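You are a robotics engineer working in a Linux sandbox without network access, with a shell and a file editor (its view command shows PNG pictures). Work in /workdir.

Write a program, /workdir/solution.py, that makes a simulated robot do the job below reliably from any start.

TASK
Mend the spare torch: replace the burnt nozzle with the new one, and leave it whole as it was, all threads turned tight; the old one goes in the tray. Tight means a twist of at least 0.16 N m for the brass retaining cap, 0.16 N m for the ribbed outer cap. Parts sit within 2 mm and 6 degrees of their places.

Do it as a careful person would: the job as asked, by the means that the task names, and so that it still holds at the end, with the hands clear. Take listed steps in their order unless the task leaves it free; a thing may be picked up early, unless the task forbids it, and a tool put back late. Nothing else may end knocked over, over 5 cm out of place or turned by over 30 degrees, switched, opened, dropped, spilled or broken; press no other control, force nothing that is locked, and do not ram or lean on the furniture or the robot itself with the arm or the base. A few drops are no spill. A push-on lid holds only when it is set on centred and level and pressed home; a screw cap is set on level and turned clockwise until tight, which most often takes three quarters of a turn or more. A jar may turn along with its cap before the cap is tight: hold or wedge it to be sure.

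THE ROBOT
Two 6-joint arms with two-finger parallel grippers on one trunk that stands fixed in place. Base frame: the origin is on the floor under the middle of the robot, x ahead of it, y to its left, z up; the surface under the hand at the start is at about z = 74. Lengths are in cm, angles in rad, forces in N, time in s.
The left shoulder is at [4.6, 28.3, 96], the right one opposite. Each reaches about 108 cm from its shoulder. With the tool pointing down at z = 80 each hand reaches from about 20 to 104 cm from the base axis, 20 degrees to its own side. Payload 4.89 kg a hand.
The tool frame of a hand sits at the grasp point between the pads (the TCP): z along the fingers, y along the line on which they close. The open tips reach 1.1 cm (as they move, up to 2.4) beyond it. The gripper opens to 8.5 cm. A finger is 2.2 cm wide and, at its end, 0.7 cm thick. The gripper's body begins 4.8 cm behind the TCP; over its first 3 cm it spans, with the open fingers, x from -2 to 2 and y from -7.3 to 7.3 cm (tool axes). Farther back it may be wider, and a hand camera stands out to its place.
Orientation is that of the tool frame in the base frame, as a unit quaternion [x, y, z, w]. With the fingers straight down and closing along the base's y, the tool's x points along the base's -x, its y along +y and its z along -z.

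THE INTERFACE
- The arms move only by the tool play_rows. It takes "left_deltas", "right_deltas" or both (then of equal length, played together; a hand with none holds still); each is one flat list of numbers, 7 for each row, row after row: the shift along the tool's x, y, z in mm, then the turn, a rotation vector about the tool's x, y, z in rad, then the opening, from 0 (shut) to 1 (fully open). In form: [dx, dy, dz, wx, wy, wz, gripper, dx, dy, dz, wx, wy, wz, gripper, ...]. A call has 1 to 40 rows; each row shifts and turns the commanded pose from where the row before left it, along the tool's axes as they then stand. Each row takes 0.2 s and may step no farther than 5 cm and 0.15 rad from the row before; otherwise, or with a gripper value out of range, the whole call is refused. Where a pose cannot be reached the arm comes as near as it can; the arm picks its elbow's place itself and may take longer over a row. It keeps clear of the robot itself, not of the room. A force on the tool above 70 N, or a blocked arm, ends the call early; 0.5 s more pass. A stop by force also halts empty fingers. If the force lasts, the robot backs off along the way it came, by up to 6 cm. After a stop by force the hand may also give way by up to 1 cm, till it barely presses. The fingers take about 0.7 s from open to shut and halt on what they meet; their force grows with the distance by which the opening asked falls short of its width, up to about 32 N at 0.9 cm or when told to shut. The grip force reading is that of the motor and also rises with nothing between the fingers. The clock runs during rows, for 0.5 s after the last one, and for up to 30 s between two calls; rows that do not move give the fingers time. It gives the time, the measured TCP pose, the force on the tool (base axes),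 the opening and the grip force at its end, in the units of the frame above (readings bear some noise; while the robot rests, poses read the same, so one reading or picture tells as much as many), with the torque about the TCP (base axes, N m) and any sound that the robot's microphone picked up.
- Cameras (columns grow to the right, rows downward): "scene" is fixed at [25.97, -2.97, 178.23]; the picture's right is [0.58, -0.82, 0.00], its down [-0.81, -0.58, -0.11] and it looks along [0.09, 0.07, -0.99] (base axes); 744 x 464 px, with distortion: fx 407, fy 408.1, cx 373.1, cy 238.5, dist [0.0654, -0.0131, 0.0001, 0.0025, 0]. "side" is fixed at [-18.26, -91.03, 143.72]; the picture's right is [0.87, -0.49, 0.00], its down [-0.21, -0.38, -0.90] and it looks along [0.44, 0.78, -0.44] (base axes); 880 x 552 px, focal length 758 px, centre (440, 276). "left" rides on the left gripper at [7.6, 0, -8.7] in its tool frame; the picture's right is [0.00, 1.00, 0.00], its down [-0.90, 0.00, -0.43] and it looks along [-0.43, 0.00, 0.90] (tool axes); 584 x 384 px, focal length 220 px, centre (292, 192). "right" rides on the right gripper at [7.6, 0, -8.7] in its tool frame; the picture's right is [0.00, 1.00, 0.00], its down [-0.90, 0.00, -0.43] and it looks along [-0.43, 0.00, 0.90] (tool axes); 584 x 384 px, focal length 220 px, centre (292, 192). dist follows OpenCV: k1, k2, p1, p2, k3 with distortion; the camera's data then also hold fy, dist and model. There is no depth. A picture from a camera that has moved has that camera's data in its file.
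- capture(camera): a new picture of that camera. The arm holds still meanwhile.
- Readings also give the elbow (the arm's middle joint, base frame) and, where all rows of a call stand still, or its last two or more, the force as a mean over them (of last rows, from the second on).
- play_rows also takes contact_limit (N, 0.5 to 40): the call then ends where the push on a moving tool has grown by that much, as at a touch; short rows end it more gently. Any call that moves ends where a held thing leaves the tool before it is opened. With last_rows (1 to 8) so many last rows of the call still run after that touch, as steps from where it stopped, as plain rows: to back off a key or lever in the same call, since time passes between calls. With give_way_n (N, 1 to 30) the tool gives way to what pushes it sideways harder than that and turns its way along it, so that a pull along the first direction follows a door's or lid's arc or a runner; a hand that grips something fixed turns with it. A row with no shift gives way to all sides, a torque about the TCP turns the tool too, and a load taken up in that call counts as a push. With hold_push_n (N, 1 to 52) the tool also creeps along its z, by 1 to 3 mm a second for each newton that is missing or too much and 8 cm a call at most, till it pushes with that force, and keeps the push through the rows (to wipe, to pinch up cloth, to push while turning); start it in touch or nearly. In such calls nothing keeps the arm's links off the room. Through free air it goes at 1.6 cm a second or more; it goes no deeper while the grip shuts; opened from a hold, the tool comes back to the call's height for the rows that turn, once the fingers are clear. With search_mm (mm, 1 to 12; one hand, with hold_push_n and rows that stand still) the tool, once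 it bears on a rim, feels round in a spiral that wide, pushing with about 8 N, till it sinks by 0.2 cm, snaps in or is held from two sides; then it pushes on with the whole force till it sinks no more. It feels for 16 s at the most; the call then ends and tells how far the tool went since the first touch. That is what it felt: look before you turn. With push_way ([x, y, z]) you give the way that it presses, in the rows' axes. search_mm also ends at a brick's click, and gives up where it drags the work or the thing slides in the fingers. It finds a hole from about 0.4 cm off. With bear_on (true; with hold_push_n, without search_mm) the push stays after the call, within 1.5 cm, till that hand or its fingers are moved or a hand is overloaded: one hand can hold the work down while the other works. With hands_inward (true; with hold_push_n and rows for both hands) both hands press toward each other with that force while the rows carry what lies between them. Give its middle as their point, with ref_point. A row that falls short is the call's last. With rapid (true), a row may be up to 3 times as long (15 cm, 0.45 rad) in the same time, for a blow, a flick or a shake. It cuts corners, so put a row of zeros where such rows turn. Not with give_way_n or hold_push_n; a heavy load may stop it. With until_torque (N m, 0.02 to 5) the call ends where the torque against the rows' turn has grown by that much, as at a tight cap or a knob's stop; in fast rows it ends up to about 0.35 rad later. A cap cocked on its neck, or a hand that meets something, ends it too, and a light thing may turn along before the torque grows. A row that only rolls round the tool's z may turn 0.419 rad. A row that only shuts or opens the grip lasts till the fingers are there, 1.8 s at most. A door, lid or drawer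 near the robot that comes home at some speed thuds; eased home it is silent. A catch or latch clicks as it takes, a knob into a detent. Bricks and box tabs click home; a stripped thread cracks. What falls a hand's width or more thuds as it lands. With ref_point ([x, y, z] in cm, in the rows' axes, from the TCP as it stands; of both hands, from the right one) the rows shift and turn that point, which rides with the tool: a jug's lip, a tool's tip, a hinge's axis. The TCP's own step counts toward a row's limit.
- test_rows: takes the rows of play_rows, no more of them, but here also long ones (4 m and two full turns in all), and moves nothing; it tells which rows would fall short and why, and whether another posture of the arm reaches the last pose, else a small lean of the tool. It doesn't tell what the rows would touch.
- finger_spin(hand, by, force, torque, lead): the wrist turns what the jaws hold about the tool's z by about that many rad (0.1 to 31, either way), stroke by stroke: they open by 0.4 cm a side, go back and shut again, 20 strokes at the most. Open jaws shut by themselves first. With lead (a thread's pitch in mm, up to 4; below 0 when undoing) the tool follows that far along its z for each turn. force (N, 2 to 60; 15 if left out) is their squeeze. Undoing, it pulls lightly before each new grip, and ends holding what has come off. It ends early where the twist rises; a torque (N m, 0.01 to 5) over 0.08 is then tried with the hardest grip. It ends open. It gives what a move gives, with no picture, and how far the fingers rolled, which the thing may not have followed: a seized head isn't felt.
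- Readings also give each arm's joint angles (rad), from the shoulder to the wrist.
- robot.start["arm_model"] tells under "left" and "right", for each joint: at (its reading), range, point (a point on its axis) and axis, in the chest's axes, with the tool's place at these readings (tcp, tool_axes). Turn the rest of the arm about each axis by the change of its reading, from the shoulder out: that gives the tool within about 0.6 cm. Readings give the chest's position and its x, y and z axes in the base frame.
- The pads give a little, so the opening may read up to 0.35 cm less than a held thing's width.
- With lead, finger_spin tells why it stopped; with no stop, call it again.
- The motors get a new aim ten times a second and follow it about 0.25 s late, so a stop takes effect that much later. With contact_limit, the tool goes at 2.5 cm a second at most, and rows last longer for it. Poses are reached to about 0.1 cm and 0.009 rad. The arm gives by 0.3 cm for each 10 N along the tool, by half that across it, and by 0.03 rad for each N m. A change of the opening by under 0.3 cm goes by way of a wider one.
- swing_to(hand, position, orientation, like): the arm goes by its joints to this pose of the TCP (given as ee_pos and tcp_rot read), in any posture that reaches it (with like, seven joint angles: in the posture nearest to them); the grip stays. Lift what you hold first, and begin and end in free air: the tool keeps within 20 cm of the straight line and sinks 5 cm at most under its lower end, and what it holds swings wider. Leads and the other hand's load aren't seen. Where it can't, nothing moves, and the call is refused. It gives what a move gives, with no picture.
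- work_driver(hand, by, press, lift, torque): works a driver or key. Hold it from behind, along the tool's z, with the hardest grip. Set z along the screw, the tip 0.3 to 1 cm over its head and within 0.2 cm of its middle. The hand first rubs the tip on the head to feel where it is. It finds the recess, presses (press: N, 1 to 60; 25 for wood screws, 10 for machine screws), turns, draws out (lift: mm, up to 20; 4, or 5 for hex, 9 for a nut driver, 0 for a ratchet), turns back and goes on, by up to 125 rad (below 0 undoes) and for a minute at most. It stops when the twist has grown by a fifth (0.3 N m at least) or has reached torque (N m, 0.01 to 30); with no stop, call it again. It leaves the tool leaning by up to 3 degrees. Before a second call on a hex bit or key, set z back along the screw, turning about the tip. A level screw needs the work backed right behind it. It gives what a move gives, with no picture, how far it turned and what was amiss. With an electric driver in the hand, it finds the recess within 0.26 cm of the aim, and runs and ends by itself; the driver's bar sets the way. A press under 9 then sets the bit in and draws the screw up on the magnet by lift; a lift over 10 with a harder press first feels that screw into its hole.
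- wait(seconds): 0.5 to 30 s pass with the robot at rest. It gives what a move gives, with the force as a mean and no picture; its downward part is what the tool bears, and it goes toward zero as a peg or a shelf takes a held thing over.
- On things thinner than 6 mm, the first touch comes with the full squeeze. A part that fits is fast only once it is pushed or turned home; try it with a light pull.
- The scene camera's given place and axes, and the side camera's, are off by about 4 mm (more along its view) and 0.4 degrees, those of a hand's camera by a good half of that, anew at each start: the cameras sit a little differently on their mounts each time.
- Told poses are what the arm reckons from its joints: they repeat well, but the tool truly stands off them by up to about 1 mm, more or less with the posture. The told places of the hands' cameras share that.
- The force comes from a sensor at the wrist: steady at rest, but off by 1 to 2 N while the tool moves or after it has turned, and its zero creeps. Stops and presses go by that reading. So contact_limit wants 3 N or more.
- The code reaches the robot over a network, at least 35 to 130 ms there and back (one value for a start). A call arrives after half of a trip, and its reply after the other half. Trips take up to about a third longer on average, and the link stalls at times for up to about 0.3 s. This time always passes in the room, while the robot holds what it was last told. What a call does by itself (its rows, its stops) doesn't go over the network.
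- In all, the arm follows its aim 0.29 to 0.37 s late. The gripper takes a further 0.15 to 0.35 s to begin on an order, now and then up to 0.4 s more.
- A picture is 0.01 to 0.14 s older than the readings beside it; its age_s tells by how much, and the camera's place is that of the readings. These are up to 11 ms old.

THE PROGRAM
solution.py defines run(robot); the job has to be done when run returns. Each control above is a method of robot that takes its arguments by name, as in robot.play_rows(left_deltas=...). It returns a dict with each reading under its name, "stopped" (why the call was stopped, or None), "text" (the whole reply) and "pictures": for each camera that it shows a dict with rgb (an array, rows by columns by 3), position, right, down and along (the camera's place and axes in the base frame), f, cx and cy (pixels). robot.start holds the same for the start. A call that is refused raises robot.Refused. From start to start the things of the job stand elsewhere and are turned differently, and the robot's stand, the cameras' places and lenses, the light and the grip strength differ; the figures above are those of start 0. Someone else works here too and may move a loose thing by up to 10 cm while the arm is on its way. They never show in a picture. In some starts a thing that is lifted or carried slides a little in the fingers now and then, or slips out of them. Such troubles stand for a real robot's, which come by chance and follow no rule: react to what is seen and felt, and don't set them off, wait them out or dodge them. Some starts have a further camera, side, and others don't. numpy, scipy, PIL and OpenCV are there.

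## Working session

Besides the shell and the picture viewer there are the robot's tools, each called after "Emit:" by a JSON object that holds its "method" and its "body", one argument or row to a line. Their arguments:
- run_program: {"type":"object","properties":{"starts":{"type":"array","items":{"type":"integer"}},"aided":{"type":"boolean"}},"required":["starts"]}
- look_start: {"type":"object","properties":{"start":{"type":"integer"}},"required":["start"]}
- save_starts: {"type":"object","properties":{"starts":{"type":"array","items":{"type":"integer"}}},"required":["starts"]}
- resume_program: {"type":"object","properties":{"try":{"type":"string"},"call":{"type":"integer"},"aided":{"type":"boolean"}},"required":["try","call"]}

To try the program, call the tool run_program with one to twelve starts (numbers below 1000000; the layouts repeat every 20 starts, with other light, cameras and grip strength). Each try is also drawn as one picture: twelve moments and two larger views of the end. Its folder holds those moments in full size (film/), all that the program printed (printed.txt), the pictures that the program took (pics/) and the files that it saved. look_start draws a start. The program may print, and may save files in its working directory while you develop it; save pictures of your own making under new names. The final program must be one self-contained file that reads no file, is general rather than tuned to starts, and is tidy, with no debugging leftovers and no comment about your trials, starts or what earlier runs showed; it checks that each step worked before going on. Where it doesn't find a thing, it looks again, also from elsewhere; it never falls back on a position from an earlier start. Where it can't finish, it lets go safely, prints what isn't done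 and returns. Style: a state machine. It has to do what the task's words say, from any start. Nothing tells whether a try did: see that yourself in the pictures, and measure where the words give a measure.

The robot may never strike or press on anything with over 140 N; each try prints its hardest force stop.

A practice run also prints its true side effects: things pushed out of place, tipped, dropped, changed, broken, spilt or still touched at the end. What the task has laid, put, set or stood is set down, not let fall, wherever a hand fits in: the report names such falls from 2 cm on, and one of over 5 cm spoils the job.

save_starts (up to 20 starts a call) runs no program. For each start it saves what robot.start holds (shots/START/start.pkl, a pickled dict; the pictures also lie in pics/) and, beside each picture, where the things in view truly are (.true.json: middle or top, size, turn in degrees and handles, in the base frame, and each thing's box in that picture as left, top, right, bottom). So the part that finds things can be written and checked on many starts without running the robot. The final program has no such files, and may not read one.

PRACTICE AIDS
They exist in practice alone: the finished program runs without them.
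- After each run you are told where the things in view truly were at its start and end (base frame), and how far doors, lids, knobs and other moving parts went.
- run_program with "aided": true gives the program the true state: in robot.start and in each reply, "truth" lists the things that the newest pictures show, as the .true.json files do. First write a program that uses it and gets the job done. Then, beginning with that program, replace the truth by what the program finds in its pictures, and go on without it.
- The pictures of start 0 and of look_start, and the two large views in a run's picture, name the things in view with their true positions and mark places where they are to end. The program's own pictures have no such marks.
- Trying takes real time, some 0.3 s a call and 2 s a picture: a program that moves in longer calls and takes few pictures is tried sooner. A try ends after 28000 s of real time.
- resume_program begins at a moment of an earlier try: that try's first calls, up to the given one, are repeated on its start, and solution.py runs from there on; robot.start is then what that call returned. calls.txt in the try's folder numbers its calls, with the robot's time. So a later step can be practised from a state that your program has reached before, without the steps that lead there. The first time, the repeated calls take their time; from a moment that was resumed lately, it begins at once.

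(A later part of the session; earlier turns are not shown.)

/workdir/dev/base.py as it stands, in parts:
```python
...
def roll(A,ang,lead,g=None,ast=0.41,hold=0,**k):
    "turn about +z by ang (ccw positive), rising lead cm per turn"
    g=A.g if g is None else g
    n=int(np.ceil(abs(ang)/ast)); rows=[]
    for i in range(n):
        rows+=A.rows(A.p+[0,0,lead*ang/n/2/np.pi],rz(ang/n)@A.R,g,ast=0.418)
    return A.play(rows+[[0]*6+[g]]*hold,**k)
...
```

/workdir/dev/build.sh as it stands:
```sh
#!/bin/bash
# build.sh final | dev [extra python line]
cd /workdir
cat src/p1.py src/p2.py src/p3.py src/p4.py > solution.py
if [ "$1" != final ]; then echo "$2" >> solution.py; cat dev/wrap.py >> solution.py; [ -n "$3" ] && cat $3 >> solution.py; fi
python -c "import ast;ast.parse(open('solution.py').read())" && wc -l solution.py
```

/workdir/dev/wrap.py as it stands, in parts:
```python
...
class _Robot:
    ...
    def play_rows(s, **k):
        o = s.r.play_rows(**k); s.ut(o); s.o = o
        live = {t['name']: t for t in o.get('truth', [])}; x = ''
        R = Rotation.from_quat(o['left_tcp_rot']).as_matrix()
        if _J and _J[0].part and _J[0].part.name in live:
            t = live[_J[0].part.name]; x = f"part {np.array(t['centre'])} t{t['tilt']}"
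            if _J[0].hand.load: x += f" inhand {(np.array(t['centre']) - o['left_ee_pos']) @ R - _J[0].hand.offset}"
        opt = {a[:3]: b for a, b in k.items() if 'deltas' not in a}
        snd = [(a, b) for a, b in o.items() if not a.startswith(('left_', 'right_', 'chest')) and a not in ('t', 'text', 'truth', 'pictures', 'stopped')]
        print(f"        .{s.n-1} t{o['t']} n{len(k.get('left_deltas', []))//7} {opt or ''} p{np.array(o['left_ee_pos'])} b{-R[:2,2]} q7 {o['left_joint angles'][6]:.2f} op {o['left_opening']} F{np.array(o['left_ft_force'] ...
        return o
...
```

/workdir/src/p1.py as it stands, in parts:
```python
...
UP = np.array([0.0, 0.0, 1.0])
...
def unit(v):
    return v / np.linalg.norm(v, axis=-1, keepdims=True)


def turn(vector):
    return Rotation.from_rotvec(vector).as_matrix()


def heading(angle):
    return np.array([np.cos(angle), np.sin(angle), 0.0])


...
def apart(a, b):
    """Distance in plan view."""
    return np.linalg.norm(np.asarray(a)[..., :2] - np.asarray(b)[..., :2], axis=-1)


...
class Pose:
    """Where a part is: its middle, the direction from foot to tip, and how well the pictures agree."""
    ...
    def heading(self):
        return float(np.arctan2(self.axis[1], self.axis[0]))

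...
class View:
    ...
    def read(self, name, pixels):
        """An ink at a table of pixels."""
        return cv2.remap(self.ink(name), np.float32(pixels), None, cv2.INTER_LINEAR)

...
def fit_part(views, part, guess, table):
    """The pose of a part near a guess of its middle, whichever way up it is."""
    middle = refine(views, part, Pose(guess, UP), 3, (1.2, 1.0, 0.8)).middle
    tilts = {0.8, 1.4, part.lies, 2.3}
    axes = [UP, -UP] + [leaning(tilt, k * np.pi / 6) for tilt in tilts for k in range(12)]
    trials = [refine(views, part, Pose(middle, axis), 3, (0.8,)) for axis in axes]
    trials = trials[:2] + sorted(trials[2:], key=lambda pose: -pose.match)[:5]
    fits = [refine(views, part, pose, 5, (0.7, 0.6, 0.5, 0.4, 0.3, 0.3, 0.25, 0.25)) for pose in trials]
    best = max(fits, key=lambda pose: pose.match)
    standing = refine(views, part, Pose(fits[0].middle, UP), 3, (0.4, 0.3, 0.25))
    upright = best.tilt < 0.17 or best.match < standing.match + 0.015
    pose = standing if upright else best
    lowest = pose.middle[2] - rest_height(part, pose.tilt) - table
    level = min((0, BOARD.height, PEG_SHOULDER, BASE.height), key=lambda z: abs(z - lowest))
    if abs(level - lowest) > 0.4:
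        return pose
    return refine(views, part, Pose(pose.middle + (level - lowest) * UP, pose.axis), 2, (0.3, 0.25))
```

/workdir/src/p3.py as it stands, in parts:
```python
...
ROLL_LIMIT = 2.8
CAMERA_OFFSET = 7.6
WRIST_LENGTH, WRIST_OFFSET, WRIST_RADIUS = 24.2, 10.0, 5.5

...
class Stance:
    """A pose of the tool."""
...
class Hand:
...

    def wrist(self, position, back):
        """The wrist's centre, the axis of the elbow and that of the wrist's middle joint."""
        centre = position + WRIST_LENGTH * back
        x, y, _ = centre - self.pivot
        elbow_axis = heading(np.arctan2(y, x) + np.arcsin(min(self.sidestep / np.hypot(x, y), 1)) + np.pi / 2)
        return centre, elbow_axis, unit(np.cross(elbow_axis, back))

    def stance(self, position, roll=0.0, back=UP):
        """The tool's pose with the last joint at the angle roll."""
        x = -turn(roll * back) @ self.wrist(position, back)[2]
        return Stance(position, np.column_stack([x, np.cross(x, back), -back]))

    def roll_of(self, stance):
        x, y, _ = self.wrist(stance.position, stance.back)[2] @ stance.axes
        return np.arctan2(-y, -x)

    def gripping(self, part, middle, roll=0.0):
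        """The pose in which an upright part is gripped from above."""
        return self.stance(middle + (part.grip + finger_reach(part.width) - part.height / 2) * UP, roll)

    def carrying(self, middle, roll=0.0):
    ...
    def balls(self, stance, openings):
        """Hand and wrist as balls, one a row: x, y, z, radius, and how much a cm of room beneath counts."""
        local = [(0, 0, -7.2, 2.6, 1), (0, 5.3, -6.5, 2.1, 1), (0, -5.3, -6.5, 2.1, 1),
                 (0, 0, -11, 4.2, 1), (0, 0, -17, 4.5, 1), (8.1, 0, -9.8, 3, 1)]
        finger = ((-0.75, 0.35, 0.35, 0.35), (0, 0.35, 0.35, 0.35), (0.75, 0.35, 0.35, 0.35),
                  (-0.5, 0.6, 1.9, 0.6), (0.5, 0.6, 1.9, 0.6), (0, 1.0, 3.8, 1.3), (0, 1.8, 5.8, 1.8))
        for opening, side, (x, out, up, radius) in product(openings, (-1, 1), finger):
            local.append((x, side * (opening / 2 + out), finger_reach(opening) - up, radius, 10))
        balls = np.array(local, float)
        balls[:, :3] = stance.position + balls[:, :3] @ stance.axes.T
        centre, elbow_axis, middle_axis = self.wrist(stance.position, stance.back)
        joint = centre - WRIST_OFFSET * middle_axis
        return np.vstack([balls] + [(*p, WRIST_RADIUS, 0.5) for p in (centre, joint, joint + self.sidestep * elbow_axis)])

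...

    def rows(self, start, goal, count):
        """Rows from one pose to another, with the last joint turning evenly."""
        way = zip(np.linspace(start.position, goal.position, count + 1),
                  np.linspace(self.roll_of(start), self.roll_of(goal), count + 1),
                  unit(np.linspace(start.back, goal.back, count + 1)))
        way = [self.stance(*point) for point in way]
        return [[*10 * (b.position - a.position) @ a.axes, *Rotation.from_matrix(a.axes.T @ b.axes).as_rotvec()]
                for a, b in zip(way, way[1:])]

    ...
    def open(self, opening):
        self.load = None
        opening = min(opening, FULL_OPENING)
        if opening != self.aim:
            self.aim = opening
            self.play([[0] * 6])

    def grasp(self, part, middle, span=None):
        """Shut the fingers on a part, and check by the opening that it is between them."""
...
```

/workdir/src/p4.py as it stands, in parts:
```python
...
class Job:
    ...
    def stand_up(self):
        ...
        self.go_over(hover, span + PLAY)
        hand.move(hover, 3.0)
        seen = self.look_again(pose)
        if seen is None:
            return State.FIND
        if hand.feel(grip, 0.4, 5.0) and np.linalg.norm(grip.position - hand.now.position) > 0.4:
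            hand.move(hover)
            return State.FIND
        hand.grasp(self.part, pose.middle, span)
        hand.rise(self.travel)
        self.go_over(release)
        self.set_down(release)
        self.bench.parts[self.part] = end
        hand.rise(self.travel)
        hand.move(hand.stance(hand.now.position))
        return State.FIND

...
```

```bash
cd /workdir; cut -c1-230 runs/014_start3/printed.txt; cut -c1-200 runs/014_start4/printed.txt
```

```text
== survey [] t=0.0 call 0
        .1 t3.9 n0  p[ 50.83  34.28 116.5 ] b[-0. -0.] q7 -0.13 op 8.52 F[-0.2  0.4  0.2] Mz -0.01   [("right joints allow a turn about the tool's z of", [3.316, -2.618])]
        .2 t6.6 n10  p[ 39.32   3.79 108.02] b[0. 0.] q7 0.00 op 8.52 F[-0.2 -0.4 -1.1] Mz -0.01   [("left joints allow a turn about the tool's z of", [2.967, -2.967])]
        .3 pic 0
    find_slab torch n=1 [38.4   4.78 76.4  -0.  ] 0.95
        .4 t8.8 n7  p[ 29.49 -17.47 105.96] b[-0. -0.] q7 -0.00 op 8.52 F[-0.5  0.1 -1.9] Mz 0.0   [("left joints allow a turn about the tool's z of", [2.967, -2.967])]
        .5 pic 1
        .6 t10.8 n6  p[ 45.87 -16.57 105.98] b[-0.  0.] q7 -0.00 op 8.52 F[-0.8  0.2 -1.8] Mz 0.0   [("left joints allow a turn about the tool's z of", [2.967, -2.967])]
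        .7 pic 2
        .8 t13.6 n10  p[ 47.72  19.16 106.04] b[0.01 0.  ] q7 -0.00 op 8.52 F[-0.1 -0.9 -0.3] Mz 0.01   [("left joints allow a turn about the tool's z of", [2.967, -2.967])]
        .9 pic 3
        .10 t15.3 n5  p[ 32.57  18.16 105.95] b[-0. -0.] q7 0.01 op 8.52 F[-0.1  0.  -0.8] Mz 0.0   [("left joints allow a turn about the tool's z of", [2.967, -2.967])]
        .11 pic 4
    find_slab torch n=4 [38.53  4.69 76.4  -0.  ] 0.94
    find_slab tray n=4 [ 37.05 -18.44  76.8    0.07] 0.86
    find_slab peg board n=4 [42.38 29.8  74.5   2.88] 0.99
== measure_torch [] t=15.3 call 11
        .12 t18.2 n8  p[44.88  0.52 93.97] b[ 0. -0.] q7 -0.00 op 8.52 F[-0.4  0.4 -1. ] Mz -0.01   [("left joints allow a turn about the tool's z of", [2.967, -2.967])]
        .13 pic 5
    find_slab torch n=1 [38.48  4.91 76.4   0.  ] 0.93
        .14 t20.2 n6  p[38.47  9.27 91.55] b[-0.01  0.3 ] q7 0.01 op 8.52 F[-0.4 -0.7 -0.6] Mz 0.0   [("left joints allow a turn about the tool's z of", [2.967, -2.967])]
        .15 pic 6
        .16 t22.0 n5  p[42.9   4.93 91.45] b[ 0.3 -0. ] q7 -0.00 op 8.52 F[ 0.1  0.3 -0.9] Mz 0.02   [("left joints allow a turn about the tool's z of", [2.967, -2.967])]
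        .17 pic 7
        .18 t23.8 n5  p[38.55  0.46 91.59] b[-0.   -0.29] q7 -0.00 op 8.52 F[ 0.1  0.6 -1.6] Mz 0.0   [("left joints allow a turn about the tool's z of", [2.967, -2.967])]
        .19 pic 8
        .20 t25.5 n5  p[38.43  4.89 97.98] b[-0. -0.] q7 -0.00 op 8.52 F[-0.7 -0.2 -1.8] Mz -0.01   [("left joints allow a turn about the tool's z of", [2.967, -2.967])]
        .21 pic 9
    fit_mount n=4 tip [38.17  4.93 87.88] mount [-0.01 -0.01 -0.23] [ 0.6   0.05 -0.01] err 0.03
        .22 t26.9 n3  p[38.16  4.95 92.83] b[0. 0.] q7 -0.00 op 8.52 F[-0.6  0.2 -0.6] Mz 0.0   [("left joints allow a turn about the tool's z of", [2.967, -2.967])]
        .23 t28.8 n1  p[38.16  4.95 92.83] b[0. 0.] q7 -0.00 op 0.0 F[-0.5 -0.3 -1.1] Mz -0.01   [("left joints allow a turn about the tool's z of", [2.967, -2.967])]
        .24 t30.3 n4 {'con': 4.0} p[38.16  4.96 91.4 ] b[0. 0.] q7 -0.00 op 0.0 F[0.8 0.1 0.4] Mz 0.0   [("left joints allow a turn about the tool's z of", [2.967, -2.967])]
        .25 t32.4 n7 {'con': 3.0} p[38.14  4.96 90.69] b[-0. -0.] q7 0.00 op 0.0 F[-0.4 -0.3 -0.7] Mz 0.01   [("left joints allow a turn about the tool's z of", [2.967, -2.967])]
        .26 t34.0 n7 {'con': 3.0} p[38.17  4.98 90.47] b[-0. -0.] q7 0.00 op 0.0 F[-0.3 -0.3  0.8] Mz -0.01  STOP row 5 (left hand): the force on the tool changed by as much as w [("left joints allow a turn about the tool's z of",
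        .27 t35.1 n2  p[38.17  4.98 91.97] b[-0. -0.] q7 0.00 op 0.0 F[-0.3  0.1  0.1] Mz -0.02   [("left joints allow a turn about the tool's z of", [2.967, -2.967])]
    feel_tip 88.02 excess 0.13
        .28 t36.7 n1  p[38.21  4.95 92.  ] b[ 0. -0.] q7 0.00 op 8.52 F[0.2 0.2 0.1] Mz -0.01   [("left joints allow a turn about the tool's z of", [2.967, -2.967])]
    fit_mount n=4 tip [38.16  4.94 88.01] mount [-0.01 -0.01 -0.51] [0.34 0.04 0.  ] err 0.05
        .29 t38.0 n3  p[38.14  4.95 86.94] b[0. 0.] q7 -0.00 op 8.52 F[0.  0.1 0.2] Mz 0.0   [("left joints allow a turn about the tool's z of", [2.967, -2.967])]
        .30 pic 10
        .31 t39.6 n4  p[38.15  4.95 86.97] b[-0.  0.] q7 1.41 op 8.52 F[ 1.1 -0.5  3.1] Mz -0.01   [("left joints allow a turn about the tool's z of", [4.363, -1.571])]
        .32 t40.7 n2  p[38.14  4.95 86.98] b[-0.  0.] q7 1.40 op 8.52 F[1.2 0.  3. ] Mz -0.01   [("left joints allow a turn about the tool's z of", [4.363, -1.571])]
        .33 pic 11
        .34 t42.9 n7  p[38.14  4.92 87.03] b[0. 0.] q7 -1.41 op 8.52 F[-0.6  0.2 -2.5] Mz -0.01   [("left joints allow a turn about the tool's z of", [1.571, -4.363])]
        .35 t44.0 n2  p[38.14  4.92 87.03] b[0. 0.] q7 -1.40 op 8.52 F[-0.5  0.4 -2.4] Mz -0.01   [("left joints allow a turn about the tool's z of", [1.571, -4.363])]
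        .36 pic 12
        .37 t45.5 n4  p[38.14  4.91 87.04] b[ 0. -0.] q7 -2.80 op 8.52 F[-0.4  0.6 -2.5] Mz -0.01   [("left joints allow a turn about the tool's z of", [0.175, -5.76])]
        .38 t46.6 n2  p[38.14  4.91 87.04] b[ 0. -0.] q7 -2.80 op 8.52 F[-0.4  0.2 -2.3] Mz -0.01   [("left joints allow a turn about the tool's z of", [0.175, -5.76])]
        .39 pic 13
        .40 t48.4 n5  p[38.15  5.03 96.98] b[-0.  0.] q7 -2.80 op 8.52 F[-0.9  0.  -2.4] Mz -0.02   [("left joints allow a turn about the tool's z of", [0.175, -5.76])]
        .41 pic 14
    fit_mount n=9 tip [38.11  4.93 88.01] mount [-0.02  0.01 -0.57] [ 0.67 -0.02  0.  ] err 0.08
        .42 t50.6 n7  p[38.23  5.02 96.98] b[-0.01  0.  ] q7 0.01 op 8.52 F[0.  0.1 0. ] Mz -0.02   [("left joints allow a turn about the tool's z of", [2.967, -2.967])]
        .43 t52.1 n4  p[44.75  0.71 93.85] b[ 0. -0.] q7 0.00 op 8.52 F[0.3 0.1 0.4] Mz 0.0   [("left joints allow a turn about the tool's z of", [2.967, -2.967])]
        .44 pic 15
    find_slab torch n=1 [38.12  4.94 76.39  0.  ] 1.0
== find [new nozzle] t=52.1 call 44
        .45 t54.3 n7  p[39.87 22.23 91.97] b[-0.  0.] q7 -0.01 op 8.52 F[-0.1  0.   1.1] Mz -0.01 part [40.4 21.7 75. ] t110  [("left joints allow a turn about the tool's z of", [2.967, -2.967])]
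        .46 pic 16
        .47 t55.8 n4  p[49.12 29.22 91.99] b[ 0.01 -0.  ] q7 -0.00 op 8.52 F[0.6 0.2 1.6] Mz 0.0 part [40.4 21.7 75. ] t110  [("left joints allow a turn about the tool's z of", [2.967, -2.967])]
        .48 pic 17
        .49 t57.8 n6  p[46.01 12.6  92.01] b[-0. -0.] q7 0.01 op 8.52 F[0.  0.2 0.5] Mz -0.02 part [40.4 21.7 75. ] t110  [("left joints allow a turn about the tool's z of", [2.967, -2.967])]
        .50 pic 18
    find_slab tray n=3 None False
    find_slab peg board n=3 [42.01 30.   74.49  2.88] 0.98
    fit_part new nozzle: [40.47 21.64 74.97] tilt 112 head -100 match 0.87 | true [40.4 21.7 75. ] t110
    fit_part torch shield: [40.88 22.12 74.36] tilt 81 head 7 match 0.77 | true [38.   5.  86.9] t0
== stand_up [new nozzle] t=57.8 call 50
        .53 t60.6 n1  p[46.02 12.59 91.98] b[-0. -0.] q7 0.01 op 3.72 F[-0.2  0.3  0.7] Mz 0.0 part [40.4 21.7 75. ] t110  [("left joints allow a turn about the tool's z of", [2.967, -2.967])]
        .54 t64.3 n15  p[40.7  22.22 93.88] b[0.01 0.01] q7 1.56 op 3.72 F[ 1.  -0.5  4.1] Mz 0.0 part [40.4 21.7 75. ] t110  [("left joints allow a turn about the tool's z of", [4.538, -1.396])]
        .55 t66.0 n5  p[40.63 22.26 82.18] b[-0.01 -0.  ] q7 1.57 op 3.72 F[ 1.2 -0.2  4.2] Mz -0.01 part [40.4 21.7 75. ] t110  [("left joints allow a turn about the tool's z of", [4.538, -1.396])]
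        .56 pic 19
    look_again [40.49 21.65 74.97] tilt 112 head -100 match 0.90 shift [0.02 0.01 0.  ] | true [40.4 21.7 75. ] t110
        .57 t68.1 n7 {'con': 5.0} p[40.53 22.19 79.43] b[-0. -0.] q7 1.58 op 3.72 F[-0.3  0.2  0.2] Mz 0.01 part [40.4 21.7 75. ] t110  [("left joints allow a turn about the tool's z of", [4.538, -1.396])]
        .58 t70.2 n7 {'con': 5.0} p[40.52 22.2  76.7 ] b[ 0. -0.] q7 1.58 op 3.72 F[0.  0.  0.1] Mz -0.01 part [40.4 21.7 75. ] t110  [("left joints allow a turn about the tool's z of", [4.538, -1.396])]
        .59 t71.7 n1  p[40.52 22.2  76.7 ] b[ 0. -0.] q7 1.58 op 2.32 F[-0.5  0.3  0.4] Mz -0.01 part [40.4 21.7 75. ] t110  [("left joints allow a turn about the tool's z of", [4.538, -1.396])]
        .60 t74.0 n8  p[40.49 22.27 93.99] b[ 0. -0.] q7 1.57 op 2.32 F[-0.1 -0.4 -0.7] Mz -0.02 part [40.4 21.8 92.2] t110 inhand [-0.08  0.    0.06]  [("left joints allow a turn about the tool's z of", [4.538, -1.396])]
        .61 t77.0 n12  p[44.6  17.49 94.  ] b[0.03 0.  ] q7 0.08 op 2.32 F[-0.6  0.5 -3.3] Mz -0.01 part [44.  17.6 92.3] t108 inhand [-0.    0.01 -0.01]  [("left joints allow a turn about the tool's z of", [3.142, -2.967])]
        .62 t78.9 n6  p[44.54 17.54 80.07] b[ 0.03 -0.01] q7 0.09 op 2.32 F[-0.7  0.6 -3.3] Mz -0.01 part [44.  17.6 78.4] t108 inhand [-0.07 -0.04 -0.05]  [("left joints allow a turn about the tool's z of", [3.142, -2.967])]
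        .63 t81.0 n7 {'con': 4.0} p[44.65 17.49 77.39] b[ 0.03 -0.01] q7 0.09 op 2.32 F[-0.5  0.1 -0.3] Mz 0.0 part [44.1 17.6 75.7] t108 inhand [-0.05  0.01 -0.03]  [("left joints allow a turn about the tool's z of", [3.142, -2.9
        .64 t82.8 n4 {'con': 4.0} p[44.58 17.53 76.71] b[ 0.03 -0.01] q7 0.09 op 2.32 F[ 0.5 -0.2  0.3] Mz 0.01 part [44.  17.6 75. ] t108 inhand [-0.04 -0.04 -0.  ] STOP row 4 (left hand): the force on the tool changed by as much
        .65 t84.3 n1  p[44.58 17.53 76.71] b[ 0.03 -0.01] q7 0.09 op 3.72 F[ 0.4 -0.2  0. ] Mz 0.0 part [44.  17.6 75. ] t110  [("left joints allow a turn about the tool's z of", [3.142, -2.967])]
        .66 t85.8 n4  p[44.63 17.52 82.11] b[ 0.03 -0.01] q7 0.09 op 3.72 F[ 0.4 -0.3 -0.5] Mz -0.01 part [44.  17.6 75. ] t110  [("left joints allow a turn about the tool's z of", [3.142, -2.967])]
        .67 t87.7 n6  p[44.58 17.57 94.01] b[ 0.03 -0.01] q7 0.09 op 3.72 F[ 0.   0.3 -0.3] Mz -0.01 part [44.  17.6 75. ] t110  [("left joints allow a turn about the tool's z of", [3.142, -2.967])]
        .68 t88.7 n2  p[44.61 17.56 93.99] b[-0.  0.] q7 0.01 op 3.72 F[ 0.   0.3 -0.2] Mz -0.01 part [44.  17.6 75. ] t110  [("left joints allow a turn about the tool's z of", [2.967, -2.967])]
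== find [new nozzle] t=88.7 call 68
        .69 t90.6 n1  p[44.61 17.55 93.99] b[-0.  0.] q7 0.01 op 8.48 F[ 0.3 -0.3 -0.3] Mz 0.0 part [44.  17.6 75. ] t110  [("left joints allow a turn about the tool's z of", [2.967, -2.967])]
        .70 t91.7 n2  p[42.66 18.   91.95] b[-0.  0.] q7 -0.00 op 8.48 F[ 0.2  0.1 -0.1] Mz 0.01 part [44.  17.6 75. ] t110  [("left joints allow a turn about the tool's z of", [2.967, -2.967])]
        .71 pic 20
        .72 t93.2 n4  p[52.49 23.86 92.01] b[ 0. -0.] q7 -0.01 op 8.48 F[ 0.2 -0.7 -0.1] Mz 0.0 part [44.  17.6 75. ] t110  [("left joints allow a turn about the tool's z of", [2.967, -2.967])]
        .73 pic 21
        .74 t95.2 n6  p[48.12  7.88 92.  ] b[-0. -0.] q7 0.01 op 8.48 F[-0.1  0.1 -1. ] Mz -0.01 part [44.  17.6 75. ] t110  [("left joints allow a turn about the tool's z of", [2.967, -2.967])]
        .75 pic 22
    find_slab tray n=3 None False
    find_slab peg board n=3 [42.04 30.   74.49  2.88] 0.99
    fit_part new nozzle: [44.04 17.58 74.98] tilt 108 head 170 match 0.82 | true [44.  17.6 75. ] t110
    fit_part torch shield: [44.54 17.18 74.16] tilt 80 head -84 match 0.71 | true [38.   5.  86.9] t0
== stand_up [new nozzle] t=95.2 call 75
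        .78 t97.9 n1  p[48.13  7.89 92.01] b[ 0. -0.] q7 0.01 op 3.76 F[-0.2  0.4 -0.8] Mz 0.0 part [44.  17.6 75. ] t110  [("left joints allow a turn about the tool's z of", [2.967, -2.967])]
        .79 t100.0 n7  p[40.45 18.3  93.97] b[-0.56  0.11] q7 0.11 op 3.76 F[-0.8 -0.9 -0.5] Mz 0.08 part [44.  17.6 75. ] t110  [("left joints allow a turn about the tool's z of", [3.142, -2.793])]
        .80 t101.9 n6  p[40.38 18.3  81.28] b[-0.55  0.1 ] q7 0.12 op 3.76 F[-1.5 -0.5 -0.3] Mz 0.06 part [44.  17.6 75. ] t110  [("left joints allow a turn about the tool's z of", [3.142, -2.793])]
        .81 pic 23
    look_again [44.05 17.57 74.98] tilt 108 head 170 match 0.85 shift [ 0.01 -0.02  0.  ] | true [44.  17.6 75. ] t110
        .82 t104.0 n7 {'con': 5.0} p[42.04 17.96 79.06] b[-0.56  0.1 ] q7 0.12 op 3.76 F[-0.4 -0.2  0.1] Mz 0.01 part [44.  17.6 75. ] t110  [("left joints allow a turn about the tool's z of", [3.142, -2.793])]
        .83 t106.1 n7 {'con': 5.0} p[43.43 17.67 76.75] b[-0.55  0.1 ] q7 0.11 op 3.76 F[ 0.4 -0.3 -0.1] Mz 0.02 part [44.  17.6 75. ] t110  [("left joints allow a turn about the tool's z of", [3.142, -2.967])]
        .84 t107.4 n1  p[43.43 17.67 76.74] b[-0.55  0.1 ] q7 0.11 op 2.32 F[ 0.3 -0.1  0.2] Mz -0.01 part [44.  17.6 75. ] t110  [("left joints allow a turn about the tool's z of", [3.142, -2.967])]
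        .85 t109.7 n8  p[43.42 17.73 94.13] b[-0.55  0.1 ] q7 0.11 op 2.32 F[ 0.6  0.1 -1.1] Mz -0.03 part [44.  17.6 92.2] t112 inhand [ 0.11 -0.02  0.13]  [("left joints allow a turn about the tool's z of", [3.142, -2.967])]
        .86 t113.4 n15  p[39.74 18.58 93.96] b[0.76 0.27] q7 0.25 op 2.32 F[3.9 1.2 1.5] Mz -0.01 part [38.  18.  93.3] t24 inhand [0.07 0.03 0.07]  [("left joints allow a turn about the tool's z of", [3.316, -2.793])]
        .87 t115.2 n6  p[39.66 18.64 79.95] b[0.76 0.28] q7 0.25 op 2.32 F[3.8 0.9 1.8] Mz -0.05 part [37.9 18.  79.3] t24 inhand [ 0.1 -0.   0.1]  [("left joints allow a turn about the tool's z of", [3.316, -2.793])]
        .88 t117.5 n7 {'con': 4.0} p[39.68 18.6  77.23] b[0.76 0.27] q7 0.26 op 2.32 F[-0.4 -0.2 -0.1] Mz 0.0 part [37.9 18.  76.6] t24 inhand [0.11 0.03 0.09]  [("left joints allow a turn about the tool's z of", [3.316, -2.793])]
        .89 t119.2 n7 {'con': 4.0} p[39.68 18.61 76.6 ] b[0.76 0.27] q7 0.26 op 2.32 F[0.2 0.  0.2] Mz 0.01 part [37.9 18.  75.9] t24 inhand [0.06 0.02 0.14] STOP row 6 (left hand): the force on the tool changed by as much as w [(
      !! moved new nozzle [37.9, 18.0, 75.9] -> [38.8, 18.3, 75.6] tilt 0
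        .90 t120.5 n1  p[39.68 18.61 76.61] b[0.76 0.27] q7 0.24 op 3.72 F[0.1 0.  0.2] Mz 0.0 part [38.8 18.3 75.6] t0  [("left joints allow a turn about the tool's z of", [3.316, -2.793])]
        .91 t122.0 n4  p[39.67 18.59 81.96] b[0.76 0.27] q7 0.24 op 3.72 F[-0.2  0.2  0. ] Mz 0.01 part [38.8 18.3 75.6] t0  [("left joints allow a turn about the tool's z of", [3.316, -2.793])]
        .92 t124.0 n6  p[39.66 18.61 93.97] b[0.76 0.27] q7 0.24 op 3.72 F[-0.1  0.1 -0.6] Mz 0.01 part [38.8 18.3 75.6] t0  [("left joints allow a turn about the tool's z of", [3.316, -2.793])]
        .93 t127.1 n12  p[39.66 18.59 94.01] b[ 0. -0.] q7 0.01 op 3.72 F[-2.1 -0.3 -1.6] Mz 0.0 part [38.8 18.3 75.6] t0  [("left joints allow a turn about the tool's z of", [2.967, -2.967])]
== find [new nozzle] t=127.1 call 93
        .94 t128.6 n1  p[39.66 18.59 94.02] b[ 0. -0.] q7 0.01 op 8.52 F[-1.8  0.  -1.7] Mz 0.01 part [38.8 18.3 75.6] t0  [("left joints allow a turn about the tool's z of", [2.967, -2.967])]
        .95 t129.7 n2  p[36.66 18.47 91.93] b[-0.01  0.  ] q7 -0.00 op 8.52 F[-2.4 -0.2 -2. ] Mz 0.0 part [38.8 18.3 75.6] t0  [("left joints allow a turn about the tool's z of", [2.967, -2.967])]
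        .96 pic 24
        .97 t131.2 n4  p[46.75 24.09 91.99] b[ 0. -0.] q7 -0.01 op 8.52 F[-2.5 -0.4 -1.8] Mz -0.01 part [38.8 18.3 75.6] t0  [("left joints allow a turn about the tool's z of", [2.967, -2.967])]
        .98 pic 25
        .99 t133.2 n6  p[41.67  8.03 92.02] b[-0.  0.] q7 0.00 op 8.52 F[-2.2  0.3 -1.8] Mz -0.01 part [38.8 18.3 75.6] t0  [("left joints allow a turn about the tool's z of", [2.967, -2.967])]
        .100 pic 26
    find_slab tray n=3 None False
    find_slab peg board n=3 [42.04 29.98 74.49  2.87] 1.0
    fit_part new nozzle: [38.97 18.24 75.59] tilt 0 head 0 match 0.88 | true [38.8 18.3 75.6] t0
    fit_part torch shield: [39.05 18.37 74.46] tilt 85 head 67 match 0.69 | true [38.   5.  86.9] t0
dev stop
END {'new nozzle': ([38.8, 18.3, 75.6], 0), 'torch shield': ([38.0, 5.0, 86.9], 0), 'ribbed outer cap': ([38.0, 5.0, 83.9], 0), 'burnt nozzle': ([38.0, 5.0, 85.8], 0), 'brass retaining cap': ([38.0, 5.0, 84.1], 0)}
                                                                                                                                                                                                                                      
== survey [] t=0.0 call 0
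        .1 t3.8 n0  p[ 60.19  15.39 109.43] b[-0. -0.] q7 0.23 op 8.51 F[-0.3  0.1 -0.4] Mz 0.0   [("right joints allow a turn about the tool's z of", [3.316, -2.618])]
        .2 t5.9 n7  p[ 39.3    3.81 108.03] b[-0.  0.] q7 0.00 op 8.51 F[-1.4 -0.8 -0.7] Mz 0.05   [("left joints allow a turn about the tool's z of", [2.967, -2.967])]
        .3 pic 0
    find_slab torch n=1 [ 48.27 -10.48  76.4    0.01] 0.68
        .4 t8.8 n11  p[ 39.3  -32.84 105.84] b[ 0. -0.] q7 -0.00 op 8.51 F[-2.7 -1.3 -0.3] Mz 0.07   [("left joints allow a turn about the tool's z of", [2.967, -2.967])]
        .5 pic 1
        .6 t10.1 n6  p[ 48.03 -32.35 105.99] b[-0.    0.01] q7 -0.00 op 8.51 F[-2.2 -1.3 -1. ] Mz 0.06   [('left hand out of reach, approached as far as the arm can', 'row 3 (row 3: joint 3 at its end
        .7 t10.9 n3  p[ 48.39 -32.15 105.85] b[-0.  0.] q7 -0.01 op 8.51 F[-2.6 -1.1 -0.2] Mz 0.08   [('left hand out of reach, approached as far as the arm can', 'row 1 (row 1: joint 3 at its end (1 
        .8 t11.8 n3  p[ 48.74 -32.11 105.89] b[-0.    0.01] q7 -0.00 op 8.51 F[-2.2 -1.1 -0.8] Mz 0.07   [('left hand out of reach, approached as far as the arm can', 'row 1 (row 1: joint 3 at its end
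A move failed: the arm falls short
Stopped: the arm cannot get to the torch.
Not done: stand the new nozzle on the bench
Not done: stand the ribbed outer cap on the bench
Not done: stand the torch shield on the bench
Not done: stand the brass retaining cap on the bench
Not done: leave the burnt nozzle in the tray
Not done: fit the new nozzle to the torch
Not done: fit the brass retaining cap to the torch
Not done: fit the torch shield to the torch
Not done: fit the ribbed outer cap to the torch
Not done: leave the burnt nozzle in the tray
END {'new nozzle': ([41.3, 11.0, 76.1], 71), 'torch shield': ([48.0, -10.0, 86.9], 0), 'ribbed outer cap': ([48.0, -10.0, 83.9], 0)}
                                                                                                                                                                                                        
```

```bash
cd /workdir && for s in 1 6 16; do echo "--- $s"; grep -v "^        \.\|find_slab" runs/014_start$s/printed.txt | cut -c1-200; done; grep -A30 "== stand_up" runs/014_start1/printed.txt | cut -c1-250
```

```text
--- 1
== survey [] t=0.0 call 0
== measure_torch [] t=15.7 call 11
    fit_mount n=4 tip [43.04 -0.07 88.17] mount [ 0.11 -0.22  0.23] [-0.44  0.11 -0.04] err 0.03
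    feel_tip 88.02 excess -0.15
    fit_mount n=4 tip [43.06 -0.08 88.02] mount [ 0.11 -0.2   0.54] [-0.15  0.12 -0.08] err 0.04
    fit_mount n=9 tip [43.   -0.07 88.03] mount [ 0.14 -0.23  0.51] [ 0.   -0.12 -0.3 ] err 0.15
== find [new nozzle] t=54.0 call 44
    fit_part new nozzle: [42.17 13.06 74.95] tilt 111 head -62 match 0.94 | true [42.2 13.1 75. ] t110
    fit_part torch shield: [42.21 13.69 74.63] tilt 87 head 44 match 0.80 | true [43.   0.  86.9] t0
== stand_up [new nozzle] t=60.0 call 50
    look_again [42.18 13.09 74.95] tilt 111 head -62 match 0.95 shift [0.01 0.03 0.  ] | true [42.2 13.1 75. ] t110
The new nozzle is not in the fingers as it should be.
== recover [new nozzle] t=74.5 call 60
== find [new nozzle] t=78.6 call 63
== find [new nozzle] t=86.1 call 70
    fit_part new nozzle: [44.82  8.24 75.59] tilt 0 head 0 match 0.88 | true [44.8  8.3 75.6] t0
    fit_part torch shield: [44.88  8.01 74.75] tilt 88 head -56 match 0.66 | true [43.   0.  86.9] t0
dev stop
END {'new nozzle': ([44.8, 8.3, 75.6], 0), 'torch shield': ([43.0, 0.0, 86.9], 0), 'ribbed outer cap': ([43.0, 0.0, 83.9], 0), 'burnt nozzle': ([43.0, 0.0, 85.8], 0)}
                                                                                                                                                                                                        
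--- 6
== survey [] t=0.0 call 0
== measure_torch [] t=15.5 call 11
    fit_mount n=4 tip [37.9  -4.99 88.18] mount [ 0.25 -0.23  0.  ] [ 0.12 -0.03 -0.22] err 0.05
    feel_tip 88.02 excess -0.16
    fit_mount n=4 tip [37.93 -5.   88.03] mount [ 0.26 -0.21  0.32] [ 0.44 -0.02 -0.26] err 0.04
    fit_mount n=9 tip [37.93 -4.97 88.04] mount [ 0.26 -0.21  0.24] [ 0.4   0.09 -0.28] err 0.14
== find [new nozzle] t=55.5 call 44
    fit_part new nozzle: [27.87 18.96 74.98] tilt 108 head 162 match 0.80 | true [27.9 18.9 75. ] t110
    fit_part torch shield: [28.34 18.56 74.45] tilt 81 head -90 match 0.69 | true [38.  -5.  86.9] t0
== stand_up [new nozzle] t=62.0 call 50
    look_again [27.87 18.96 74.98] tilt 108 head 162 match 0.93 shift [0. 0. 0.] | true [27.9 18.9 75. ] t110
== find [new nozzle] t=90.9 call 68
    fit_part new nozzle: [ 43.96 -17.54  74.99] tilt 108 head 162 match 0.90 | true [ 44.  -17.5  75. ] t110
    fit_part torch shield: [ 44.4  -17.98  74.66] tilt 87 head -90 match 0.77 | true [38.  -5.  86.9] t0
== stand_up [new nozzle] t=97.1 call 75
    look_again [ 43.97 -17.53  74.99] tilt 108 head 162 match 0.96 shift [0.01 0.01 0.  ] | true [ 44.  -17.5  75. ] t110
      !! moved new nozzle [44.0, -17.7, 76.0] -> [43.5, -19.2, 75.6] tilt 0
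== find [new nozzle] t=129.7 call 93
    fit_part new nozzle: [ 43.45 -19.18  75.59] tilt 0 head 0 match 0.93 | true [ 43.5 -19.2  75.6] t0
    fit_part torch shield: [ 43.34 -19.53  74.06] tilt 83 head -151 match 0.72 | true [38.  -5.  86.9] t0
dev stop
END {'new nozzle': ([43.5, -19.2, 75.6], 0), 'torch shield': ([38.0, -5.0, 86.9], 0), 'ribbed outer cap': ([38.0, -5.0, 83.9], 0), 'burnt nozzle': ([38.0, -5.0, 85.8], 0)}
                                                                                                                                                                                                        
--- 16
== survey [] t=0.0 call 0
== measure_torch [] t=15.1 call 11
    fit_mount n=4 tip [42.9  -4.98 88.08] mount [ 0.02 -0.14 -0.01] [ 0.08  0.27 -0.45] err 0.03
    feel_tip 87.99 excess -0.09
    fit_mount n=4 tip [42.92 -4.98 87.99] mount [ 0.02 -0.12  0.18] [ 0.26  0.28 -0.47] err 0.02
    fit_mount n=9 tip [42.9 -5.  88. ] mount [-0.01 -0.11  0.11] [ 0.27  0.26 -0.24] err 0.15
== find [new nozzle] t=51.7 call 44
    fit_part new nozzle: [29.11 17.88 74.93] tilt 110 head 148 match 0.86 | true [29.2 17.9 75. ] t110
    fit_part torch shield: [29.67 17.85 74.4 ] tilt 80 head 41 match 0.74 | true [43.  -5.  86.9] t0
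== stand_up [new nozzle] t=58.0 call 50
    look_again [29.14 17.88 74.93] tilt 110 head 148 match 0.91 shift [ 0.03 -0.01  0.  ] | true [29.2 17.9 75. ] t110
== find [new nozzle] t=84.8 call 68
    fit_part new nozzle: [42.78  8.2  74.96] tilt 113 head -177 match 0.85 | true [42.9  8.2 75. ] t110
    fit_part torch shield: [43.45  7.98 74.74] tilt 88 head -68 match 0.72 | true [43.  -5.  86.9] t0
== stand_up [new nozzle] t=91.0 call 75
    look_again [42.77  8.2  74.96] tilt 113 head -177 match 0.84 shift [-0.01  0.    0.  ] | true [42.9  8.2 75. ] t110
      !! moved new nozzle [42.8, 8.0, 75.9] -> [43.2, 8.2, 75.6] tilt 0
== find [new nozzle] t=123.4 call 93
    fit_part new nozzle: [43.1   8.2  75.56] tilt 0 head 0 match 0.88 | true [43.2  8.2 75.6] t0
    fit_part torch shield: [43.27  8.22 74.37] tilt 82 head -11 match 0.68 | true [43.  -5.  86.9] t0
dev stop
END {'new nozzle': ([43.2, 8.2, 75.6], 0), 'torch shield': ([43.0, -5.0, 86.9], 0), 'ribbed outer cap': ([43.0, -5.0, 83.9], 0), 'burnt nozzle': ([43.0, -5.0, 85.8], 0)}
                                                                                                                                                                                                        
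== stand_up [new nozzle] t=60.0 call 50
        .53 t62.9 n1  p[44.95  3.13 91.95] b[ 0. -0.] q7 0.01 op 3.68 F[0.4 0.  0.2] Mz 0.01 part [42.2 13.1 75. ] t110  [("left joints allow a turn about the tool's z of", [2.967, -2.967])]
        .54 t64.6 n5  p[41.91 13.57 93.9 ] b[-0.  0.] q7 -0.71 op 3.68 F[ 2.7 -0.6 -0.5] Mz 0.01 part [42.2 13.1 75. ] t110  [("left joints allow a turn about the tool's z of", [2.269, -3.665])]
        .55 t66.3 n5  p[41.91 13.56 82.14] b[0.   0.01] q7 -0.71 op 3.68 F[ 1.4 -0.3 -0.1] Mz 0.02 part [42.2 13.1 75. ] t110  [("left joints allow a turn about the tool's z of", [2.269, -3.665])]
        .56 pic 19
    look_again [42.18 13.09 74.95] tilt 111 head -62 match 0.95 shift [0.01 0.03 0.  ] | true [42.2 13.1 75. ] t110
        .57 t68.5 n7 {'con': 5.0} p[41.95 13.52 79.42] b[ 0. -0.] q7 -0.70 op 3.68 F[ 0.9 -0.1  0.2] Mz -0.01 part [42.2 13.1 75. ] t110  [("left joints allow a turn about the tool's z of", [2.269, -3.665])]
        .58 t70.8 n8 {'con': 5.0} p[41.85 13.62 76.58] b[ 0. -0.] q7 -0.70 op 3.68 F[ 0.1 -0.3 -0.3] Mz 0.02 part [42.2 13.1 75. ] t110  [("left joints allow a turn about the tool's z of", [2.269, -3.665])]
        .59 t72.3 n1  p[41.85 13.62 76.59] b[ 0. -0.] q7 -0.71 op 2.32 F[ 0.2 -0.6  0.1] Mz 0.01 part [42.1 13.1 75. ] t110  [("left joints allow a turn about the tool's z of", [2.269, -3.665])]
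        .60 t74.5 n8  p[41.77 13.7  92.92] b[-0.01  0.  ] q7 -0.71 op 0.0 F[-0.2  0.2  0. ] Mz 0.01 part [44.8  8.3 75.6] t0 inhand [-5.47  0.03 15.71] STOP row 8 (left hand): the held thing left the tool; the commanded p [("left joints allow a turn 
The new nozzle is not in the fingers as it should be.
== recover [new nozzle] t=74.5 call 60
        .61 t76.0 n4  p[41.76 13.69 92.94] b[-0.01  0.  ] q7 -0.71 op 0.0 F[-0.5  0.   0. ] Mz 0.0 part [44.8  8.3 75.6] t0  [("left joints allow a turn about the tool's z of", [2.269, -3.665])]
        .62 t77.5 n1  p[41.76 13.7  92.94] b[-0.01  0.  ] q7 -0.71 op 3.68 F[-0.2 -0.2 -0.1] Mz 0.0 part [44.8  8.3 75.6] t0  [("left joints allow a turn about the tool's z of", [2.269, -3.665])]
        .63 t78.6 n2  p[41.77 13.67 94.01] b[-0.01  0.  ] q7 -0.71 op 3.68 F[-0.5  0.1 -0.6] Mz -0.01 part [44.8  8.3 75.6] t0  [("left joints allow a turn about the tool's z of", [2.269, -3.665])]
== find [new nozzle] t=78.6 call 63
        .64 t80.3 n1  p[41.77 13.67 94.01] b[-0.01  0.  ] q7 -0.71 op 8.53 F[-0.1 -0.1 -0.4] Mz 0.0 part [44.8  8.3 75.6] t0  [("left joints allow a turn about the tool's z of", [2.269, -3.665])]
        .65 t82.4 n7  p[40.9  13.64 91.95] b[-0.  0.] q7 -0.01 op 8.53 F[-1.   0.1  0.1] Mz -0.01 part [44.8  8.3 75.6] t0  [("left joints allow a turn about the tool's z of", [2.967, -2.967])]
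        .66 pic 20
        .67 t84.1 n4  p[51.31 18.3  91.97] b[ 0.01 -0.  ] q7 0.00 op 8.53 F[-2.2  0.   0. ] Mz -0.02 part [44.8  8.3 75.6] t0  [("left joints allow a turn about the tool's z of", [2.967, -2.967])]
        .68 pic 21
        .69 t86.1 n6  p[45.05  3.03 91.97] b[-0.01  0.  ] q7 0.00 op 8.53 F[-1.1  0.2  0.5] Mz -0.01 part [44.8  8.3 75.6] t0  [("left joints allow a turn about the tool's z of", [2.967, -2.967])]
        .70 pic 22
    find_slab tray n=3 None False
    find_slab peg board n=3 [42.94 22.97 74.49  0.4 ] 0.99
== find [new nozzle] t=86.1 call 70
        .71 t88.6 n7  p[ 45.14   2.98 106.05] b[-0.01  0.  ] q7 0.00 op 8.53 F[-1.6  0.   0.7] Mz 0.0 part [44.8  8.3 75.6] t0  [("left joints allow a turn about the tool's z of", [2.967, -2.967])]
        .72 t90.9 n8  p[ 34.25 -22.28 105.83] b[ 0.   -0.01] q7 -0.00 op 8.53 F[-0.5  0.3 -0.5] Mz 0.0 part [44.8  8.3 75.6] t0  [("left joints allow a turn about the tool's z of", [2.967, -2.967])]
        .73 pic 23
        .74 t92.9 n6  p[ 50.41 -21.37 105.99] b[0. 0.] q7 -0.01 op 8.53 F[-0.9 -0.2 -0.4] Mz 0.01 part [44.8  8.3 75.6] t0  [("left joints allow a turn about the tool's z of", [2.967, -2.967])]
        .75 pic 24
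```

```bash
cd /workdir && python - <<'E'
s=open('src/p3.py').read()
a=s.index('        centre, elbow_axis, middle_axis = self.wrist(stance.position, stance.back)\n'); b=s.index('    def rows(')
s=s[:a]+'''        return np.vstack([balls] + [(*joint, WRIST_RADIUS, 0.5) for joint in self.wrist(stance.position, stance.back)])

    def leeway(self, stance):
        """Roughly how far the pose is from the robot's own body, the end of its reach and the last joint's stops."""
        centre, _, forearm = self.wrist(stance.position, stance.back)
        return min(apart(centre, self.pivot) - 26, apart(centre, self.pivot * (1, -1, 1)) - 24, centre[0] - 22,
                   ARM_LENGTH - np.linalg.norm(forearm - self.pivot),
                   20 * (ROLL_LIMIT + 0.1 - abs(self.roll_of(stance)))) / 2

'''+s[b:]
a=s.index('    def wrist('); b=s.index('    def gripping(')
s=s[:a]+'''    def wrist(self, position, back):
        """The places of the wrist's three joints, from the hand to the forearm."""
        centre = position + WRIST_LENGTH * back
        x, y, _ = centre - self.pivot
        elbow_axis = heading(np.arctan2(y, x) + np.arcsin(min(self.sidestep / np.hypot(x, y), 1)) + np.pi / 2)
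        middle = centre - WRIST_OFFSET * unit(np.cross(elbow_axis, back))
        return centre, middle, middle + self.sidestep * elbow_axis

    def stance(self, position, roll=0.0, back=UP):
        """The tool's pose with the last joint at the angle roll."""
        centre, middle, _ = self.wrist(position, back)
        x = turn(roll * back) @ unit(middle - centre)
        return Stance(position, np.column_stack([x, np.cross(x, back), -back]))

    def roll_of(self, stance):
        centre, middle, _ = self.wrist(stance.position, stance.back)
        x, y, _ = (middle - centre) @ stance.axes
        return np.arctan2(y, x)

'''+s[b:]
s=s.replace("WRIST_LENGTH, WRIST_OFFSET, WRIST_RADIUS = 24.2, 10.0, 5.5","ARM_LENGTH, WRIST_LENGTH, WRIST_OFFSET, WRIST_RADIUS = 81.0, 24.2, 10.0, 5.5")
open('src/p3.py','w').write(s)
s=open('src/p1.py').read()
s=s.replace('''    if abs(level - lowest) > 0.4:
        return pose
''','''    if abs(level - lowest) > 0.4:
        return Pose(pose.middle, pose.axis, pose.match if lowest > 0 else 0.0)
''')
open('src/p1.py','w').write(s)
s=open('src/p4.py').read()
s=s.replace('''        hand.grasp(self.part, pose.middle, span)
''','''        hand.grasp(self.part, pose.middle, span)
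        del self.bench.parts[self.part]
''')
open('src/p4.py','w').write(s)
s=open('dev/wrap.py').read()
s=s.replace("('left_', 'right_', 'chest')","('left_', 'right_', 'chest', 'left joints', 'right joints')")
open('dev/wrap.py','w').write(s)
E
dev/build.sh dev
```

```text
1383 solution.py
```

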